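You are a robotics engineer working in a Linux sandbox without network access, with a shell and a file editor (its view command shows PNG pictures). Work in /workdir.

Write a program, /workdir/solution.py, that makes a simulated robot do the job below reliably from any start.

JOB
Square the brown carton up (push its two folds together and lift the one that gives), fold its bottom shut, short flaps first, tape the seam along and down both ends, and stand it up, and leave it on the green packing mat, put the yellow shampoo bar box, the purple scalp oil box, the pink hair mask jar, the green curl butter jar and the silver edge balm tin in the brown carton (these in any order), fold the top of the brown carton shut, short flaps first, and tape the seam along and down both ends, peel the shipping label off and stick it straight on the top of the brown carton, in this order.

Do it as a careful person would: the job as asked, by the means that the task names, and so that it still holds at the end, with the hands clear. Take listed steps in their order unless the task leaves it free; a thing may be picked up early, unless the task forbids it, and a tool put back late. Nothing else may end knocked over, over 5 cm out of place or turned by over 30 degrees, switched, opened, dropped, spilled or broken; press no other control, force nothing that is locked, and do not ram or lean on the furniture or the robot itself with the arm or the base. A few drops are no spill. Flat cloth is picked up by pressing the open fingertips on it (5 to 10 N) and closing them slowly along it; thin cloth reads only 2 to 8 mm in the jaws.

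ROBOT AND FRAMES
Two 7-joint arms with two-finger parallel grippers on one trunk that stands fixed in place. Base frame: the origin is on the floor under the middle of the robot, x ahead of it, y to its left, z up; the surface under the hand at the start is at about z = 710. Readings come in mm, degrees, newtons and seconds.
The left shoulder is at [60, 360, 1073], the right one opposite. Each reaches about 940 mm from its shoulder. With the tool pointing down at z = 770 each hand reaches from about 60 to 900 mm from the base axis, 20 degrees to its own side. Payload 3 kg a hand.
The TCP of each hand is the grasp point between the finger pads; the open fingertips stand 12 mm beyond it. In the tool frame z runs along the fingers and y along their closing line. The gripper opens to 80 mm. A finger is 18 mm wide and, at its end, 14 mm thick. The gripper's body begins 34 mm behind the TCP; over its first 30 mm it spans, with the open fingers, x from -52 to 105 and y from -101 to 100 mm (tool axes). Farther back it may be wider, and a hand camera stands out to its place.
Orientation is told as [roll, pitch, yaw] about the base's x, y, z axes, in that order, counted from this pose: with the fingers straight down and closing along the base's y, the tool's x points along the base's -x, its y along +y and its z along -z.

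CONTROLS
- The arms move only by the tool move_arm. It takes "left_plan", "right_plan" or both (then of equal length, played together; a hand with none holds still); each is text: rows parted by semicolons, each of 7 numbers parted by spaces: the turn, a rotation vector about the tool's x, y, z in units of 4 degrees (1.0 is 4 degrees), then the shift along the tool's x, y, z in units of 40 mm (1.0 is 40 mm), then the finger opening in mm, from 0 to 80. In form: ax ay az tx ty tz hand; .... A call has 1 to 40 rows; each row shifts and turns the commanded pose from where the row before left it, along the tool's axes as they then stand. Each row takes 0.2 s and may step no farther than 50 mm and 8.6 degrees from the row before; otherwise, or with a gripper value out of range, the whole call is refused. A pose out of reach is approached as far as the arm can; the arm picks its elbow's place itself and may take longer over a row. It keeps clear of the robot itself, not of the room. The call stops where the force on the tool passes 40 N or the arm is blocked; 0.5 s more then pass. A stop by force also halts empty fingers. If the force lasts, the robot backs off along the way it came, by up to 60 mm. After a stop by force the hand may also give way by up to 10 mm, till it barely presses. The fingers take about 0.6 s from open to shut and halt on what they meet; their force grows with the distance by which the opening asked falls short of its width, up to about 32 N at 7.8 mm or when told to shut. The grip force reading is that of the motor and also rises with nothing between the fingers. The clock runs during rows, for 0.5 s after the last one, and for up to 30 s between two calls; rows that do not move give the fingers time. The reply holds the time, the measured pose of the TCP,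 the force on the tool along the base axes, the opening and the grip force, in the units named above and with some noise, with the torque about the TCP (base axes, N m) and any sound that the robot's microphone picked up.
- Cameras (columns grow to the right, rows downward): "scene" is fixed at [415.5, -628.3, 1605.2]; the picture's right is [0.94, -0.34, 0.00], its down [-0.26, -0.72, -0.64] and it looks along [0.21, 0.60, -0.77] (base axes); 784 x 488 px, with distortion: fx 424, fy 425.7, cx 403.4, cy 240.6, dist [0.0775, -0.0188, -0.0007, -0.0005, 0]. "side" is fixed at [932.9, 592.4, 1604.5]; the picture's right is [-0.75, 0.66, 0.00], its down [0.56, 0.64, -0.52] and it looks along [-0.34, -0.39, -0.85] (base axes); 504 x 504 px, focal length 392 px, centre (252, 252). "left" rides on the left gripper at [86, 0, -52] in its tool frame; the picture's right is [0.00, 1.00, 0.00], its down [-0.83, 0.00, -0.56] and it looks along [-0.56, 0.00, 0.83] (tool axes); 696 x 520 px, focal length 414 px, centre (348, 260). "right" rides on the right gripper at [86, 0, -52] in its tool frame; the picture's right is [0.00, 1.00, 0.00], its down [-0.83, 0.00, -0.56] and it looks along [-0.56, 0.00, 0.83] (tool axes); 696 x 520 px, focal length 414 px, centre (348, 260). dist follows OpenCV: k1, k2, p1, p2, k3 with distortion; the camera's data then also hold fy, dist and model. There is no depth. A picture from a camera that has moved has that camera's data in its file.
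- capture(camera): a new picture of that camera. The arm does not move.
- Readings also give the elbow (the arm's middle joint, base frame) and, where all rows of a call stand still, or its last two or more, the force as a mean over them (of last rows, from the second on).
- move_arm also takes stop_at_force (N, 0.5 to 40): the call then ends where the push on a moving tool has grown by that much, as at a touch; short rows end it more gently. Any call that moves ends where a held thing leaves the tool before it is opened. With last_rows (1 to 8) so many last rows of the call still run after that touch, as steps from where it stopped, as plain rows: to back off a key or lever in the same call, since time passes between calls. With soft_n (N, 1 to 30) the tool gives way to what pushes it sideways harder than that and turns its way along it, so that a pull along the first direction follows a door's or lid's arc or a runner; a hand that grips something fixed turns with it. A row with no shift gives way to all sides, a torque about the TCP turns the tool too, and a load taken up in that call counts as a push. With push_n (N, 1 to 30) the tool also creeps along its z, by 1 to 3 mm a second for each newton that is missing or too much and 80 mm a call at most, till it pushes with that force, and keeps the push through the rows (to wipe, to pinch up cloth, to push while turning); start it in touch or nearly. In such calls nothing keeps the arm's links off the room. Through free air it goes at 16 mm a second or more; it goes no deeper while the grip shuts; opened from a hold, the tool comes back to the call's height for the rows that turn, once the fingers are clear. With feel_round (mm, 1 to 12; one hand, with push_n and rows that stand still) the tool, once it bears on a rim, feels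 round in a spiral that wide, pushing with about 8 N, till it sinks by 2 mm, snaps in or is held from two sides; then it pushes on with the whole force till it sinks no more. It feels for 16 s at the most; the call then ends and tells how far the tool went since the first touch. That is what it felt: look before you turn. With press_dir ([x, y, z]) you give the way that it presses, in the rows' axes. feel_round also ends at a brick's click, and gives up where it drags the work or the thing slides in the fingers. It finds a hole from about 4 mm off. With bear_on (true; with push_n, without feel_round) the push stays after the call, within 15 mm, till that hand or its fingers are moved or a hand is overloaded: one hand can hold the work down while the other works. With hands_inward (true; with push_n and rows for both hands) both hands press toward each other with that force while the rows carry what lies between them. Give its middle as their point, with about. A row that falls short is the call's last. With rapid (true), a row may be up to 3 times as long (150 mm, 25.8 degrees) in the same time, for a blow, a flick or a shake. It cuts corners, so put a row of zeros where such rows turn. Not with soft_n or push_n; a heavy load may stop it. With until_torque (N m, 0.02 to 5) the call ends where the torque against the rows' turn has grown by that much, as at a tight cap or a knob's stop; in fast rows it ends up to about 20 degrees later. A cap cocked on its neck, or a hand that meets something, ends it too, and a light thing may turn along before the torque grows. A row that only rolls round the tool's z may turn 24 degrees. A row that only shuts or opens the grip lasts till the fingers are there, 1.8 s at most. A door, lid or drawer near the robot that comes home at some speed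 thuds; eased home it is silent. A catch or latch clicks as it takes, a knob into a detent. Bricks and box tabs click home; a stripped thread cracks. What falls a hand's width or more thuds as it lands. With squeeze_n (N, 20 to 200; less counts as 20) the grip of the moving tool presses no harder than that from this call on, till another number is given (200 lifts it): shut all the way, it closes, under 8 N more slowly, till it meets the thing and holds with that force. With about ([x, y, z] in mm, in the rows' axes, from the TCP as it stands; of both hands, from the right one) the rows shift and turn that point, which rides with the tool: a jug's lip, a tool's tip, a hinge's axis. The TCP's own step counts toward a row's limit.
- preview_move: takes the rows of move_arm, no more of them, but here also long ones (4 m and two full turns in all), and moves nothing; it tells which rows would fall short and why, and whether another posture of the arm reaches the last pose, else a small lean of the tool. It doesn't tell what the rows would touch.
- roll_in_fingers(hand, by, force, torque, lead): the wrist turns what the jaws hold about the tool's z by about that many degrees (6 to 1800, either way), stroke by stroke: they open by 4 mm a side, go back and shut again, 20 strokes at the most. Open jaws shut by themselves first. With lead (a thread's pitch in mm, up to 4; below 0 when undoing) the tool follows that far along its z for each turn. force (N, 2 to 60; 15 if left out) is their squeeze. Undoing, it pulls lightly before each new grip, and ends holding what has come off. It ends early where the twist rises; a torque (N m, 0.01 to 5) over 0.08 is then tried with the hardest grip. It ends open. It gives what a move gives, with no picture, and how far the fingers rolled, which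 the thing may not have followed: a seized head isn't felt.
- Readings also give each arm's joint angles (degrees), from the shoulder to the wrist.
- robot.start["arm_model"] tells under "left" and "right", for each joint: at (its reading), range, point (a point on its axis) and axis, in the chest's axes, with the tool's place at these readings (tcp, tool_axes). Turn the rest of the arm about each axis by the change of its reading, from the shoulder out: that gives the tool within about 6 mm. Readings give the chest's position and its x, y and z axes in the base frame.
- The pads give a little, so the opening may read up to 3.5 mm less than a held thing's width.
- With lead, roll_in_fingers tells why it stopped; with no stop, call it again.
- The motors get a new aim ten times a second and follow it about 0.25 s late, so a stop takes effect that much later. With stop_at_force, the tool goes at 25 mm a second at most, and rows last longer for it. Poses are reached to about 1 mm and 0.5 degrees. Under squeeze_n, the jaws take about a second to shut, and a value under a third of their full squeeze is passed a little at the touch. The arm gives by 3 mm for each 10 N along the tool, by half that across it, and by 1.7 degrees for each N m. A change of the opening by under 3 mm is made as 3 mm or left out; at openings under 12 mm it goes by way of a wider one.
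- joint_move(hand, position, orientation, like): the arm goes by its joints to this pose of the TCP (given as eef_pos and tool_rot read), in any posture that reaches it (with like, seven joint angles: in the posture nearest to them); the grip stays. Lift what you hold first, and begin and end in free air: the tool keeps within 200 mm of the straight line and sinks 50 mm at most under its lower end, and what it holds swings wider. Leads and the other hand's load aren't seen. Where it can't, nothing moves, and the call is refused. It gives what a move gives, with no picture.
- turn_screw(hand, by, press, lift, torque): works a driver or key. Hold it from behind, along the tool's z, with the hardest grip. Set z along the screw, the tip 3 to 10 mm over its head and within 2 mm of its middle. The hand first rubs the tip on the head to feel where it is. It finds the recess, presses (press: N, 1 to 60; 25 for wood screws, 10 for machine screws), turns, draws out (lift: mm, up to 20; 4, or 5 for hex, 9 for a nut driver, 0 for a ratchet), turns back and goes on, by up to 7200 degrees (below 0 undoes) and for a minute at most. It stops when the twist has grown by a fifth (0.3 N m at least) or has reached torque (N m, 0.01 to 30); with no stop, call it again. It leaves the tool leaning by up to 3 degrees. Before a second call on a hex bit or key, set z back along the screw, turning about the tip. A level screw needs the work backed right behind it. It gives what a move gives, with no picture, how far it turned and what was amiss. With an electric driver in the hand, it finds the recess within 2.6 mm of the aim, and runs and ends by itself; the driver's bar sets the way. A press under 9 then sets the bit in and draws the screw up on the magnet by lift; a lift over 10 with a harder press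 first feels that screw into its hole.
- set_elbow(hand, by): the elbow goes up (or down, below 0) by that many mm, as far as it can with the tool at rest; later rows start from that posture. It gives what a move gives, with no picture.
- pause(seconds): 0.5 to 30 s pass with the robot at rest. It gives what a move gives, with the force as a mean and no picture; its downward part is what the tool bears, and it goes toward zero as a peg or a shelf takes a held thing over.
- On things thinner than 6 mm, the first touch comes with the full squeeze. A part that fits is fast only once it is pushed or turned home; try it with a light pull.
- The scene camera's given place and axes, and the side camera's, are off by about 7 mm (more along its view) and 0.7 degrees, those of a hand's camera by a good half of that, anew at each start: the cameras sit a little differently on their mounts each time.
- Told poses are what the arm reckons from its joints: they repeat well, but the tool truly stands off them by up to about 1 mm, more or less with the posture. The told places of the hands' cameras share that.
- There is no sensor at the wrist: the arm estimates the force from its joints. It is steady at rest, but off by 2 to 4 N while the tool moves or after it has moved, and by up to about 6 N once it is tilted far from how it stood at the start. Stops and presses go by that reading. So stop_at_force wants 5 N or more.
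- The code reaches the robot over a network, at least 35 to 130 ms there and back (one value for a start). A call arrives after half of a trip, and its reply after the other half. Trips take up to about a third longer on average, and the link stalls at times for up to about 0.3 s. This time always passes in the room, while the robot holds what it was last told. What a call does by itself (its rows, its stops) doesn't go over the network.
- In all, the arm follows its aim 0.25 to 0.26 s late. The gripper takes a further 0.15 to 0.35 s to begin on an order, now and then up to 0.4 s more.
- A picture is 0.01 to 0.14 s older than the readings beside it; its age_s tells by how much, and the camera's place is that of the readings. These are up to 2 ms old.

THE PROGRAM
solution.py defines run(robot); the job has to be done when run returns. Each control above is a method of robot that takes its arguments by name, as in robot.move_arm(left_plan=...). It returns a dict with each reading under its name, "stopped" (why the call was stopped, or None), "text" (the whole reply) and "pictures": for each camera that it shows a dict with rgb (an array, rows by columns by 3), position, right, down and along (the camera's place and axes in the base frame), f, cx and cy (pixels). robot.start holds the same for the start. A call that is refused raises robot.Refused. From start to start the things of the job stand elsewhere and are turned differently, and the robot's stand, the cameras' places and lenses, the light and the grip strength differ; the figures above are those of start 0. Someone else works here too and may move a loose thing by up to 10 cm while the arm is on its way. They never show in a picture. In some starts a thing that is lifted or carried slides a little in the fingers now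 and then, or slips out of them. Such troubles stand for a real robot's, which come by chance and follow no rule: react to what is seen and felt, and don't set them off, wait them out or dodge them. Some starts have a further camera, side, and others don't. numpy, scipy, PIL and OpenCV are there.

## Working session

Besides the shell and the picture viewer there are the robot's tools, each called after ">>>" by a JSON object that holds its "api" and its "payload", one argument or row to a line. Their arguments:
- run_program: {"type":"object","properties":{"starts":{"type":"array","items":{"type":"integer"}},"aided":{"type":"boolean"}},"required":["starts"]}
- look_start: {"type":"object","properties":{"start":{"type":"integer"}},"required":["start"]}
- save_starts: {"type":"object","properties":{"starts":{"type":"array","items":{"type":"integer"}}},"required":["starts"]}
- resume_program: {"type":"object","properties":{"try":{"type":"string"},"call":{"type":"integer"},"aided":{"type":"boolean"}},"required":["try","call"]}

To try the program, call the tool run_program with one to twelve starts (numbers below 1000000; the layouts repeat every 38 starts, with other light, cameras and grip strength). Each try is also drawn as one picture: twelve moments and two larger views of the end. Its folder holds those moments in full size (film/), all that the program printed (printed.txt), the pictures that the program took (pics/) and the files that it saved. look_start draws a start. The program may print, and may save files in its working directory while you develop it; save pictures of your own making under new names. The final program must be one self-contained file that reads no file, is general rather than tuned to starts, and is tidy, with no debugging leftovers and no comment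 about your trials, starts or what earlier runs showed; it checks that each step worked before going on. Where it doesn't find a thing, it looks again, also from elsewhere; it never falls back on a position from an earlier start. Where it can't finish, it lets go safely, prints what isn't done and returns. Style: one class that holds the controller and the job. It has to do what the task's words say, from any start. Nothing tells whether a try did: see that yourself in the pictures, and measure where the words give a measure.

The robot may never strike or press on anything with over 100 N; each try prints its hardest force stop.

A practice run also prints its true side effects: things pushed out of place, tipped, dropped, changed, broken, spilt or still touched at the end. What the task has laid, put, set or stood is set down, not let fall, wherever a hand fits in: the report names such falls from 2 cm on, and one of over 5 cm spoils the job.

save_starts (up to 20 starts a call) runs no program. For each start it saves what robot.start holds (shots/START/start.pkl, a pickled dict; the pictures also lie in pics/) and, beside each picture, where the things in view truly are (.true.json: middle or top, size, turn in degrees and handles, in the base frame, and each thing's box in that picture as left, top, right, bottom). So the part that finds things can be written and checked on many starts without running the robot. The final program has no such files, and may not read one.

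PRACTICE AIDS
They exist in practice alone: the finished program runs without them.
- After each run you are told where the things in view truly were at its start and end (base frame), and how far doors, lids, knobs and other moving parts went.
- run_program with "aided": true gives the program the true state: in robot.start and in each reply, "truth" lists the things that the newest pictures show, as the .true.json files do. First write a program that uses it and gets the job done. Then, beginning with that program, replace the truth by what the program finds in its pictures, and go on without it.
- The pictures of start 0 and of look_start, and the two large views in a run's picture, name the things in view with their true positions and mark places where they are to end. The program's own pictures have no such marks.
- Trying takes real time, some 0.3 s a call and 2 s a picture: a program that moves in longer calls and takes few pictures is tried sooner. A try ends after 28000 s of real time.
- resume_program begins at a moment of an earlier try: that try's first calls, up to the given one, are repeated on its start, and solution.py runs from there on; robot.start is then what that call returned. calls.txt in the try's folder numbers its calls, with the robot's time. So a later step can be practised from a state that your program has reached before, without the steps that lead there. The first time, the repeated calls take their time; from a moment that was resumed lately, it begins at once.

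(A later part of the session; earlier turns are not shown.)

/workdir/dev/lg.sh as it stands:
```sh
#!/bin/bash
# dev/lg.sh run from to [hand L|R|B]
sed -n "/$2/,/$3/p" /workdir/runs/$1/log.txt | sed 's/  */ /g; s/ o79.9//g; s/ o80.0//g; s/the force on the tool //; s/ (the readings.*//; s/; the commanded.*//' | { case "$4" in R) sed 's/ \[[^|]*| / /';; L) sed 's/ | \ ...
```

```bash
cd /workdir && echo == 0; dev/lg.sh 061_start0 "LOOK wide" XXX | grep -A40 raise_shorts | grep -v step_back | cut -c1-190; grep "^IN\|MOVED" runs/061_start0/log.txt | tail -3; echo == 1; tail -6 runs/061_start1/log.txt | cut -c1-420 | sed 's/  */ /g'; echo == 28;  grep -B2 MOVED runs/061_start28/log.txt | cut -c1-130|  sed 's/  */ /g'; dev/lg.sh 061_start28 "LOOK bottom shut" FAILED B 330
```

```text
== 0
 458 raise_shorts:725 [649,205,952] F[1,1,1] M-0.24 o80.1 | [642,-218,952] F[1,0,-1] M0.05 o80.1 C[569,-10,764] y89 t90 btf=-12 ftf=-14 ltf=-82 lw=87 rtf=-81 rw=87 
 460 raise_shorts:726 [648,173,803] F[2,2,0] M-0.06 o80.1 | [642,-186,802] F[-1,-1,1] M0.08 o80.1 C[569,-10,764] y89 t90 lbf=90 ltf=-81 lw=87 rbf=90 rtf=-80 rw=87 
 464 raise_shorts:727 [646,72,863] F[1,4,2] M-0.29 o79.8 | [644,-85,862] F[-2,-2,0] M-0.13 o80.1 C[568,-8,764] y88 t90 btf=-12 ftf=-14 lbf=90 ltf=46 lw=87 rtf=45 rw=87 
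 468 raise_shorts:728 [646,72,863] F[1,4,2] M-0.25 o80.1 | [644,-85,862] F[-1,-2,0] M-0.14 o80.1 C[568,-8,764] y88 t90 btf=-12 ftf=-14 lbf=90 ltf=46 lw=87 rtf=45 rw=87 
 471 raise_shorts:729 [649,161,960] F[1,1,0] M-0.2 o80.1 | [643,-175,959] F[0,1,-1] M0.15 o80.1 C[568,-8,764] y88 t90 btf=-12 ftf=-14 ltf=8 lw=87 rtf=8 rw=87 
 475 unwind:273 [616,228,1030] F[0,0,0] M-0.11 o80.1 | [616,-243,1028] F[1,0,0] M0.09 o80.1 C[568,-8,764] y88 t90 btf=-12 ftf=-14 ltf=8 lw=87 rtf=8 rw=87 
LOOK open [646,-7] 88.0 off [0,0] -1 C[568,-8,764] y88 t90 btf=-12 ftf=-14 ltf=8 lw=87 rtf=8 rw=87
 478 fold_shorts:414 [675,178,946] F[0,1,0] M-0.2 o80.1 | [661,-193,943] F[0,2,0] M-0.02 o80.1 C[568,-8,764] y88 t90 btf=-12 ftf=-14 ltf=8 lw=87 rtf=8 rw=87 
 480 fold_shorts:415 [676,178,856] F[1,2,1] M-0.01 o80.1 | [661,-193,854] F[1,-1,0] M0.23 o80.1 C[568,-8,764] y88 t90 lbf=90 ltf=8 lw=87 rbf=90 rtf=8 rw=87 
 483 fold_shorts:416 [673,99,812] F[2,2,5] M0.05 o80.1 | [664,-114,810] F[1,-2,3] M-0.09 o79.8 C[569,-8,764] y88 t90 lbf=90 ltf=105 lw=87 rbf=90 rtf=103 rw=87 
 502 fold_shorts:417 [673,99,812] F[2,2,5] M0.04 o79.8 | [664,-114,810] F[0,-2,2] M-0.08 o79.8 C[569,-8,764] y88 t90 lbf=90 ltf=105 lw=87 rbf=90 rtf=103 rw=87 
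 503 fold_shorts:418 [674,135,856] F[2,1,1] M0.09 o80.1 | [663,-149,854] F[0,0,-1] M0.06 o80.1 C[569,-8,764] y88 t90 btf=-12 lbf=90 ltf=48 lw=87 rtf=48 rw=87 
 505 fold_shorts:419 [674,136,937] F[1,0,0] M0.04 o80.1 | [662,-150,934] F[-2,-1,-2] M-0.18 o80.1 C[569,-8,764] y88 t90 btf=-12 ftf=-14 ltf=48 lw=87 rtf=48 rw=87 
 510 unwind:273 [616,228,1030] F[2,1,0] M0.07 o80.1 | [616,-243,1028] F[-1,-1,-2] M-0.17 o80.1 C[569,-8,764] y88 t90 btf=-12 ftf=-14 ltf=48 lw=87 rtf=48 rw=87 
LOOK open [646,-8] 88.0 off [0,0] 0 C[569,-8,764] y88 t90 btf=-12 ftf=-14 ltf=48 lw=87 rtf=48 rw=87
 513 pinch_longs:424 [742,43,943] F[1,0,0] M0.03 o50.1 | [548,-60,942] F[0,-2,-1] M-0.1 o50.1 C[569,-8,764] y88 t90 btf=-12 ftf=-14 ltf=48 lw=87 rtf=48 rw=87 
 514 pinch_longs:425 [733,45,877] F[0,1,2] M0.01 o50.1 | [558,-60,875] F[0,1,0] M-0.15 o50.1 C[569,-8,764] y88 t90 btf=-12 ftf=-14 ltf=48 lw=87 rtf=48 rw=87 
 515 pinch_longs:426 [732,44,877] F[1,1,2] M-0.09 o3.1 | [558,-60,875] F[-1,1,-1] M-0.13 o3.1 C[569,-8,764] y88 t90 btf=-8 ftf=-8 ltf=48 lw=87 rtf=48 rw=87 
MOVED yellow shampoo bar box [653,58,734] [574,-20,734] 0
MOVED pink hair mask jar [653,-12,736] [645,-18,736] 0
MOVED silver edge balm tin [621,-76,733] [709,-48,733] 0
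 518 swivel:435 [586,52,877] F[2,2,4] M-0.23 o3.1 | [695,-102,876] F[-1,-3,1] M0.12 o3.1 C[643,-102,764] y-180 t90 ltf=48 lw=87 rtf=47 rw=87 
 520 let_go_of_longs:439 [585,52,877] F[1,1,0] M-0.1 o44.2 | [695,-102,874] F[0,-1,-2] M-0.07 o44.5 C[644,-102,764] y-180 t90 btf=-9 ftf=-9 ltf=49 lw=87 rtf=48 rw=87 
 521 let_go_of_longs:440 [585,52,946] F[1,1,0] M-0.02 o44.2 | [695,-101,944] F[-1,-1,-2] M-0.17 o44.5 C[644,-102,764] y-180 t90 btf=-9 ftf=-9 ltf=48 lw=87 rtf=48 rw=87 
LOOK open [640,-25] 0.0 off [0,0] 0 C[644,-102,764] y-180 t90 btf=-9 ftf=-9 ltf=48 rtf=48
 527 fold_longs:471 [639,10,937] F[0,2,2] M-0.08 o80.1 | [675,-147,948] F[-1,-1,0] M-0.07 o80.1 C[644,-102,764] y-180 t90 btf=-9 ftf=-9 ltf=48 lw=87 rtf=48 rw=87 
 528 fold_longs:472 [640,10,877] F[0,2,1] M0.02 o80.1 | [675,-147,877] F[-1,0,0] M-0.08 o80.1 C[644,-102,764] y-180 t90 btf=-9 ftf=-9 ltf=49 lw=87 rtf=47 rw=87 
 530 fold_longs:473 [640,10,818] F[1,2,6] M-0.11 o80.1 | [675,-148,877] F[0,1,-2] M0.09 o80.1 C[644,-101,764] y-179 t90 bbf=90 btf=-9 ftf=-9 ltf=98 lw=87 rtf=98 
MOVED yellow shampoo bar box [574,-19,734] [574,-13,734] 0
MOVED pink hair mask jar [644,-17,736] [645,-10,736] 0
MOVED silver edge balm tin [710,-47,733] [710,-40,733] 0
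 534 fold_longs:474 [640,12,818] F[1,5,5] M-0.06 o79.8 | [676,-47,831] F[-4,-2,10] M0.07 o80.1 C[645,-94,764] y-179 t90 bbf=90 btf=-8 ftf=90 ltf=99 lw=87 rtf=99 
 536 fold_longs:475 [604,97,880] F[1,2,1] M-0.11 o80.1 | [676,-47,831] F[-2,-2,11] M0.1 o79.8 C[645,-94,764] y-179 t90 btf=-8 fbf=90 ftf=90 lbf=90 ltf=90 lw=87 rtf=90 
 540 fold_longs:476 [606,-4,831] F[2,1,12] M0.23 o79.8 | [676,-47,831] F[0,-2,10] M0.16 o79.8 C[645,-95,764] y-179 t90 btf=90 ftf=90 ltf=90 lw=87 rtf=90 rw=87 
 544 fold_longs:477 [606,-4,831] F[2,1,12] M0.24 o79.8 | [676,-47,831] F[0,-2,10] M0.18 o79.8 C[645,-95,764] y-179 t90 btf=90 ftf=90 ltf=90 lw=87 rtf=90 rw=87 
 547 fold_longs:478 [605,29,928] F[2,0,1] M0.0 o80.1 | [675,-79,926] F[-2,0,-2] M-0.07 o80.1 C[645,-94,764] y-179 t90 btf=51 ftf=53 ltf=89 lw=87 rtf=89 rw=87 
 551 unwind:273 [611,211,1029] F[1,1,-1] M-0.16 o80.1 | [611,-260,1028] F[0,0,-3] M0.06 o80.1 C[645,-94,764] y-179 t90 btf=51 ftf=53 ltf=89 rtf=89 
MOVED yellow shampoo bar box [574,-19,734] [574,-13,734] 0
MOVED pink hair mask jar [644,-17,736] [645,-10,736] 0
MOVED silver edge balm tin [710,-47,733] [710,-40,733] 0
== 1
 184 bear_on_wall:525 [609,104,905] F[-2,3,21] M-0.15 o35.5 | [841,25,1028] F[1,1,-6] M0.04 o21.8 C[661,0,838] y-18 t90 bbf=90 fbf=90 lbf=91 lw=87 G[858,20,986] t91 
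 185 bear_on_wall:529 [609,104,905] F[-3,3,21] M-0.15 o35.5 | [832,28,1029] F[5,-1,-8] M-0.48 o21.8 C[661,0,838] y-18 t90 bbf=90 fbf=90 lbf=91 lw=87 G[850,23,987] t91 
 186 bear_on_wall:529 [608,103,905] F[-4,3,21] M-0.16 o35.5 | [830,28,1029] F[6,-2,-8] M-0.79 o21.8 C[661,0,839] y-18 t90 bbf=90 fbf=90 lbf=91 lw=87 G[848,23,987] t91 heard: rip
 189 tape_seam:551 [609,103,905] F[-2,2,21] M-0.28 o35.5 | [814,34,1092] F[2,0,-8] M-0.12 o21.8 C[661,0,838] y-18 t90 bbf=90 fbf=90 lbf=91 lw=87 G[831,29,1049] t91 heard: rip, rip
 191 tape_seam:554 [609,103,905] F[-2,2,20] M-0.3 o35.5 | [812,35,1086] F[2,0,0] M-0.02 o21.8 C[662,0,838] y-18 t90 bbf=90 fbf=90 lbf=91 lw=87 G[829,30,1044] t91 
FAILED a hand did not get where it was sent (out of reach)
== 28
 226 stand_upright:611 [639,174,829] F[-2,1,0] M0.17 o80.0 | [642,23,939] F[1,-2,1] M0.2 o80.0 C[637,22,907] y1 t131 bbf=90 btf=
 228 stand_upright:612 [639,175,829] F[-2,1,0] M0.27 o80.0 | [642,-17,971] F[0,-1,0] M0.14 o80.0 C[637,22,907] y1 t131 bbf=90 bt
MOVED purple scalp oil box [681,324,727] [683,332,727] 0
--
 237 stand_upright:619 [640,216,778] F[-3,-2,14] M0.13 o80.0 | [640,-1,876] F[-1,-2,0] M0.13 o80.0 C[637,98,904] y0 t154 bbf=90 
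 239 pinch_flap:382 [640,216,778] F[-3,-3,15] M0.12 o80.0 | [641,0,876] F[-1,-1,1] M0.29 o5.1 C[634,107,886] y1 t172 bbf=90 f
MOVED purple scalp oil box [683,332,727] [682,374,727] 0
LOOK bottom shut [640,-20] 0.0 off [0,3] 0 C[636,-97,838] y0 t90 bbf=90 fbf=90 lbf=90 lw=87 rbf=90
 212 stand_upright:603 [640,38,954] F[-2,1,0] M0.06 | [643,-153,976] F[2,-1,1] M0.26 C[636,-97,838] y0 t90 bbf=90 fbf=90 lbf=90 lw=87 rbf=90 rw=87 
 214 stand_upright:604 [639,37,909] F[0,2,0] M0.19 | [641,-124,877] F[1,-1,1] M0.13 C[636,-97,838] y0 t90 bbf=90 fbf=90 lbf=90 lw=87 rbf=90 
 216 stand_upright:606 [640,37,905] F[-2,2,6] M0.04 o79.7 | [641,-115,877] F[1,-1,0] M-0.04 C[636,-97,838] y0 t90 bbf=90 fbf=90 lbf=90 lw=87 rbf=90 
 220 stand_upright:609 [640,99,900] F[-2,1,5] M0.0 | [642,-49,921] F[1,-2,2] M0.09 C[637,-45,882] y0 t110 bbf=90 fbf=90 lbf=90 lw=87 rbf=90 
 223 stand_upright:610 [639,175,829] F[-2,1,0] M0.19 | [642,-49,920] F[1,0,0] M0.21 C[637,-45,882] y0 t110 bbf=90 btf=3 fbf=90 lbf=90 rbf=90 
 226 stand_upright:611 [639,174,829] F[-2,1,0] M0.17 | [642,23,939] F[1,-2,1] M0.2 C[637,22,907] y1 t131 bbf=90 btf=3 fbf=90 lbf=90 rbf=90 
 228 stand_upright:612 [639,175,829] F[-2,1,0] M0.27 | [642,-17,971] F[0,-1,0] M0.14 C[637,22,907] y1 t131 bbf=90 btf=3 fbf=90 lbf=90 rbf=90 
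MOVED purple scalp oil box [681,324,727] [683,332,727] 0
 231 stand_upright:613 [640,216,778] F[-2,-3,14] M0.15 | [642,-16,971] F[0,-1,0] M0.16 C[637,98,904] y0 t154 bbf=90 btf=2 fbf=90 lbf=90 rbf=90 
 235 stand_upright:618 [640,216,778] F[-3,-2,16] M0.13 | [620,-57,868] F[-2,-2,1] M0.34 C[637,98,904] y0 t154 bbf=90 btf=2 fbf=90 lbf=90 rbf=90 
 237 stand_upright:619 [640,216,778] F[-3,-2,14] M0.13 | [640,-1,876] F[-1,-2,0] M0.13 C[637,98,904] y0 t154 bbf=90 btf=2 fbf=90 lbf=90 rbf=90 
 239 pinch_flap:382 [640,216,778] F[-3,-3,15] M0.12 | [641,0,876] F[-1,-1,1] M0.29 o5.1 C[634,107,886] y1 t172 bbf=90 fbf=90 ftf=2 lbf=90 rbf=90 
MOVED purple scalp oil box [683,332,727] [682,374,727] 0
 242 stand_upright:621 [639,327,972] F[-2,1,-2] M0.22 | [641,-1,886] F[-2,-1,-1] M0.32 o5.1 C[635,107,897] y1 t172 fbf=90 ftf=2 lw=87 rw=87 
 244 stand_upright:628 [479,399,1030] F[0,0,-1] M0.16 | [667,5,927] F[-1,-2,-1] M0.25 o5.1 C[632,105,907] y18 t166 fbf=90 ftf=2 lw=87 rw=87 
 249 stand_upright:629 [479,398,1030] F[1,2,0] M0.15 | [574,-6,894] F[0,-1,1] M0.16 o5.1 C[572,-13,787] y97 t93 fbf=90 ftf=-2 lw=87 rw=87 
 252 set_down:388 [479,398,1030] F[1,1,0] M0.14 | [575,-6,874] F[0,-2,0] M0.15 o5.1 C[575,-11,766] y97 t90 fbf=90 lw=87 rw=87 stopped in row 7 (right hand): changed by as much as was asked
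 253 stand_upright:631 [479,398,1030] F[1,2,0] M0.14 | [575,-6,874] F[0,-1,1] M0.09 o40.0 C[577,-12,764] y98 t90 fbf=90 lw=87 rw=87 
 254 stand_upright:632 [479,398,1030] F[1,2,0] M0.14 | [574,-4,975] F[0,-2,0] M0.22 o40.0 C[577,-12,764] y98 t90 lw=87 rw=87 
 255 step_back:288 [479,399,1030] F[1,1,0] M0.1 | [574,-4,990] F[1,-1,1] M0.17 o40.0 C[577,-12,764] y98 t90 lw=87 rw=87 
 258 step_back:289 [620,229,1029] F[-2,1,0] M0.0 | [619,-236,1033] F[0,-1,1] M0.09 C[577,-12,764] y98 t90 lw=87 rw=87 
FAILED a hand did not get where it was sent (out of reach)
```

```bash
cd /workdir && tail -5 runs/061_start0/log.txt | cut -c1-300 | sed 's/  */ /g'; grep -h "tape_seam:544" runs/061_start{0,19}/log.txt | cut -c1-80; grep -h "stand_upright:61[39]\|pinch_flap" runs/061_start{0,19}/log.txt | cut -c1-130 | sed 's/  */ /g'; grep -h "^IN" runs/061_start{0,19}/log.txt | sed -n '5p;10p'; grep -h "load:" runs/061_start19/log.txt | grep stopped | cut -c1-60
```

```text
 561 take_gun:497 [610,210,1030] F[2,1,1] M0.04 o80.1 | [578,-267,778] F[0,0,-6] M0.27 o21.8 C[645,-94,764] y-179 t90 fbf=90 ftf=53 rbf=90 rtf=89 rw=87 G[620,-250,779] t1 
 564 tape_seam:543 [554,-19,910] F[1,2,1] M-0.04 o36.4 | [578,-267,927] F[-1,0,-6] M0.06 o21.8 C[645,-94,764] y-179 t90 btf=51 ftf=53 ltf=89 rtf=89 rw=87 G[620,-250,928] t0 
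 566 tape_seam:544 [554,-21,834] F[-1,1,5] M-0.26 o36.1 | [578,-267,927] F[-1,0,-4] M0.14 o21.8 C[645,-94,764] y-179 t90 btf=88 ftf=88 rbf=90 rtf=90 rw=87 G[620,-250,928] t0 stopped in row 8 (left hand): the force on the tool passed its limit at 40 N (the readings are from after the stop); the
 q [23,31,14,118,-65,23,94] [-3,9,13,131,-3,41,12]
FAILED a hand did not get where it was sent (stopped in row 8 (left hand): the force on the tool passed its limit at 40 N (the readings are from after the stop); the commanded pose is now the measured one)
  152 tape_seam:544      [554,-27,905] F[-1,3,20] M-0.08 o35.3 | [577,-266,930] 
  566 tape_seam:544      [554,-21,834] F[-1,1,5] M-0.26 o36.1 | [578,-267,927] F
  166 tape_seam:544      [514,-79,906] F[0,1,22] M-0.03 o35.0 | [587,-308,929] F
 68 pinch_flap:382 [534,28,867] F[-2,2,0] M-0.31 o3.1 | [481,-398,1030] F[-1,0,-1] M-0.03 o80.1 C[642,38,714] y-89 t0 lw=88 
 236 stand_upright:613 [641,214,772] F[2,1,0] M-0.09 o80.1 | [641,-19,970] F[-1,0,0] M0.06 o79.8 C[636,102,903] y0 t156 bbf=90 b
 242 stand_upright:619 [641,214,772] F[2,1,-1] M-0.09 o80.1 | [640,-4,875] F[-2,1,-1] M-0.12 o79.8 C[637,101,902] y0 t156 bbf=90
 244 pinch_flap:382 [641,214,772] F[2,1,0] M-0.08 o80.1 | [641,-4,875] F[-2,1,0] M-0.07 o3.1 C[638,109,888] y0 t174 bbf=90 fb
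 86 pinch_flap:382 [499,-19,867] F[-1,0,6] M0.08 o3.2 | [482,-398,1029] F[1,1,1] M0.11 o80.0 C[607,-13,714] y-91 t0 lw=88 rw
 256 stand_upright:613 [596,158,772] F[2,0,3] M0.04 o79.8 | [600,-74,970] F[0,-1,1] M-0.25 o80.0 C[595,47,903] y1 t156 bbf=90 bt
 262 stand_upright:619 [596,158,772] F[1,-1,1] M-0.07 o79.8 | [600,-59,874] F[-1,-3,2] M0.01 o80.0 C[596,46,902] y1 t157 bbf=90 
 264 pinch_flap:382 [596,158,772] F[1,-2,1] M-0.08 o79.8 | [600,-59,875] F[0,-3,2] M0.07 o3.2 C[596,53,887] y1 t175 bbf=90 fb
IN [('silver tin', '[-69,23,21]', 0), ('yellow box', '[66,-5,22]', 0), ('pink jar', '[-5,-8,25]', 0), ('purple box', '[-52,-15,45]', 29), ('green jar', '[61,-7,58]', 0)]
IN [('silver tin', '[-64,-9,21]', 0), ('yellow box', '[70,-9,22]', 0), ('pink jar', '[-1,-10,25]', 0), ('purple box', '[-56,-8,52]', 0), ('green jar', '[63,-5,58]', 0)]
  346 load:709           [607,-113,769] F[0,0,1] M0.01 o47.8
  373 load:709           [608,1,770] F[1,0,2] M0.03 o49.5 | 
  432 load:709           [604,-111,784] F[1,-1,1] M0.24 o33.
  460 load:709           [609,-2,793] F[0,0,2] M-0.19 o50.2 
```

```bash
cd /workdir && ls && cat src/a_geo.py
```

```text
dev
pics
runs
shots
solution.py
src
start0
v
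"""Erect, fill, tape and label a carton with two arms. Lengths are in mm, angles in degrees, forces in N."""
import itertools

import cv2
import numpy as np
from scipy import ndimage
from scipy.optimize import least_squares
from scipy.spatial.transform import Rotation

HANDS = ('left', 'right')
SIDES = (1, -1)
DOWN = np.diag([-1.0, 1.0, -1.0, 1.0])
SHOULDER = np.array([60.0, 360.0, 1073.0])
EASY_JOINTS = [0, 10, 0, 120, 0, 60, 0]

TABLE, MAT = 710.0, 712.0
MAT_HALF = np.array([145.0, 200.0])

# The carton between its creases: half length, half width, wall height, flap length and board thickness.
LONG, WIDE, WALL, FLAP, BOARD = 105.0, 75.0, 101.0, 75.0, 3.5
FLAT_HALF = np.array([WALL / 2 + FLAP, LONG + WIDE])
# Height of the upper long creases over the mat, by which end is up.
CREASE = {'bottom': 176.7, 'top': 102.7}

# Length, width (across the jaws) and height.
GOODS = {'silver tin': (50, 50, 28), 'yellow box': (68, 50, 30), 'pink jar': (52, 52, 42),
         'purple box': (90, 34, 34), 'green jar': (52, 52, 42)}
# Place along the carton, sideways tilt of the hand, and lowest height of the TCP.
SLOTS = {'silver tin': (-58, -15, 762), 'yellow box': (58, 15, 762), 'pink jar': (-3, -3, 762),
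         'purple box': (-56, -10, 775), 'green jar': (56, 8, 785)}
LEAN = 13.0

inv = np.linalg.inv
norm = np.linalg.norm


def shift(x, y, z):
    T = np.eye(4)
    T[:3, 3] = x, y, z
    return T


def turn(axis, degrees):
    T = np.eye(4)
    T[:3, :3] = Rotation.from_euler(axis, degrees, degrees=True).as_matrix()
    return T


def rx(a):
    return turn('x', a)


def ry(a):
    return turn('y', a)


def rz(a):
    return turn('z', a)


def sind(a):
    return np.sin(np.radians(a))


def cosd(a):
    return np.cos(np.radians(a))


def wrap(a, period=360):
    return (a + period / 2) % period - period / 2


def yaw_of(T):
    return np.degrees(np.arctan2(T[1, 0], T[0, 0]))


def on_mat(x, y, yaw=0.0):
    return shift(x, y, MAT) @ rz(yaw)


def apply(T, points):
    return np.asarray(points, float) @ T[:3, :3].T + T[:3, 3]


def angle_between(A, B):
    return np.degrees(Rotation.from_matrix(A[:3, :3].T @ B[:3, :3]).magnitude())


def blend(A, B, t):
    T = shift(*(A[:3, 3] * (1 - t) + B[:3, 3] * t))
    T[:3, :3] = A[:3, :3] @ Rotation.from_rotvec(t * Rotation.from_matrix(A[:3, :3].T @ B[:3, :3]).as_rotvec()).as_matrix()
    return T


def raised(T, dz):
    return shift(0, 0, dz) @ T


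def edgewise(side, tilt=0.0):
    """Fingers side by side along x, camera outward, the hand leaning toward its own side."""
    return rx(-side * tilt) @ rz(-side * 90) @ DOWN


def touch(point, normal, R):
    """The pose with orientation R whose leading fingertip edge lies on a surface at this point."""
    corner = min((R[:3, :3] @ [x, 0, 12] for x in (-9, 9)), key=lambda c: c @ normal)
    return shift(*(np.asarray(point, float) - corner)) @ R


def outer_face(frame, side, half, angle, radius, tilt, gap=0.0, along=0.0):
    """Fingertips on the outside of a flap that hinges at y = side * half and is folded in by this angle."""
    normal = np.array([0, cosd(angle), sind(angle)])
    point = np.array([along, half - radius * sind(angle), radius * cosd(angle)]) + (BOARD + gap) * normal
    return frame @ rz(90 - 90 * side) @ touch(point, normal, edgewise(1, tilt))


def inner_face(frame, side, angle, gap=0.0, radius=55.0):
    """Fingertips on the inside of a short flap that is bent outward by this angle."""
    normal = np.array([0, -cosd(angle), sind(angle)])
    point = np.array([0, LONG + radius * sind(angle), radius * cosd(angle)]) + gap * normal
    return frame @ rz(90 - 90 * side) @ touch(point, normal, edgewise(1, max(angle - 90, 0) / 3))


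def short_push(frame, side, angle, gap=0.0, radius=42.0):
    """One finger on a short flap, the other outside the wall, so that the flap can go deep into the carton."""
    y = LONG - radius * sind(angle) + (BOARD + gap) * cosd(angle)
    z = radius * cosd(angle) + (BOARD + gap) * sind(angle)
    return frame @ shift(22, side * y, z) @ rx(-side * 5) @ shift(0, side * (54 if angle < 85 else 42), 12) @ DOWN


def long_pinch(frame, side, height=62.0, spread=0.0):
    """The jaws over a long flap that is bent outward by spread."""
    return frame @ rz(90 - 90 * side) @ shift(-55, WIDE + BOARD / 2, 0) @ rx(-spread) @ shift(0, 0, height) @ DOWN


def arm_spheres(T):
    """Rough balls (x, y, z, radius) around the open left hand, its wrist and its forearm; None when out of reach."""
    hand = [(0, s * y, z, r) for s in SIDES for y, z, r in ((47, 4, 9), (48, -9, 10), (52, -22, 12))]
    hand += [(0, y, z, 22) for y in np.linspace(-81, 81, 7) for z in (-54, -92)]
    hand += [(-38, 0, -63, 18), (93, 0, -66, 21), (55, 0, -85, 14), (0, 0, -135, 46), (0, 0, -175, 48), (0, 0, -215, 52)]
    hand = np.array(hand, float)
    axis = T[:3, 2]
    wrist = T[:3, 3] - 207 * axis
    out = wrist - SHOULDER
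    out -= axis * (out @ axis)
    joint = wrist - 88 * out / norm(out)
    line = joint - SHOULDER
    reach = norm(line)
    if not 260 < reach < 716:
        return None
    line /= reach
    up = np.array([0, 0, 1.0]) - line * line[2]
    ahead = (reach ** 2 + 327 ** 2 - 393 ** 2) / (2 * reach)
    elbow = SHOULDER + ahead * line + np.sqrt(327 ** 2 - ahead ** 2) * up / norm(up)
    if (joint - elbow) @ axis < -0.35 * 393:
        return None
    arm = [np.r_[joint + t * (elbow - joint), 64] for t in (0, 0.2, 0.4, 0.6)] + [np.r_[(joint + wrist) / 2, 56]]
    return np.vstack([np.c_[apply(T, hand[:, :3]), hand[:, 3]], arm])


def clearance(spheres, frame, half):
    """Least distance from the balls to the box with this middle and these half sizes."""
    d = np.abs(apply(inv(frame), spheres[:, :3])) - half
    return (norm(np.maximum(d, 0), axis=1) + np.minimum(d.max(1), 0) - spheres[:, 3]).min()


# The tape gun in its own frame (lying, x from the handle to the roller), and that frame when it stands on its roller.
GUN_GRIP = shift(-42, -17, 1) @ DOWN
GUN_ROLLER = np.array([142.0, -52.0, 0.0])
GUN_UPRIGHT = np.array([[0, -1, 0, 0], [0, 0, 1, 0], [-1, 0, 0, 0], [0, 0, 0, 1.0]])

FEEDER_MIDDLE = np.array([26.0, 0.0])
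```

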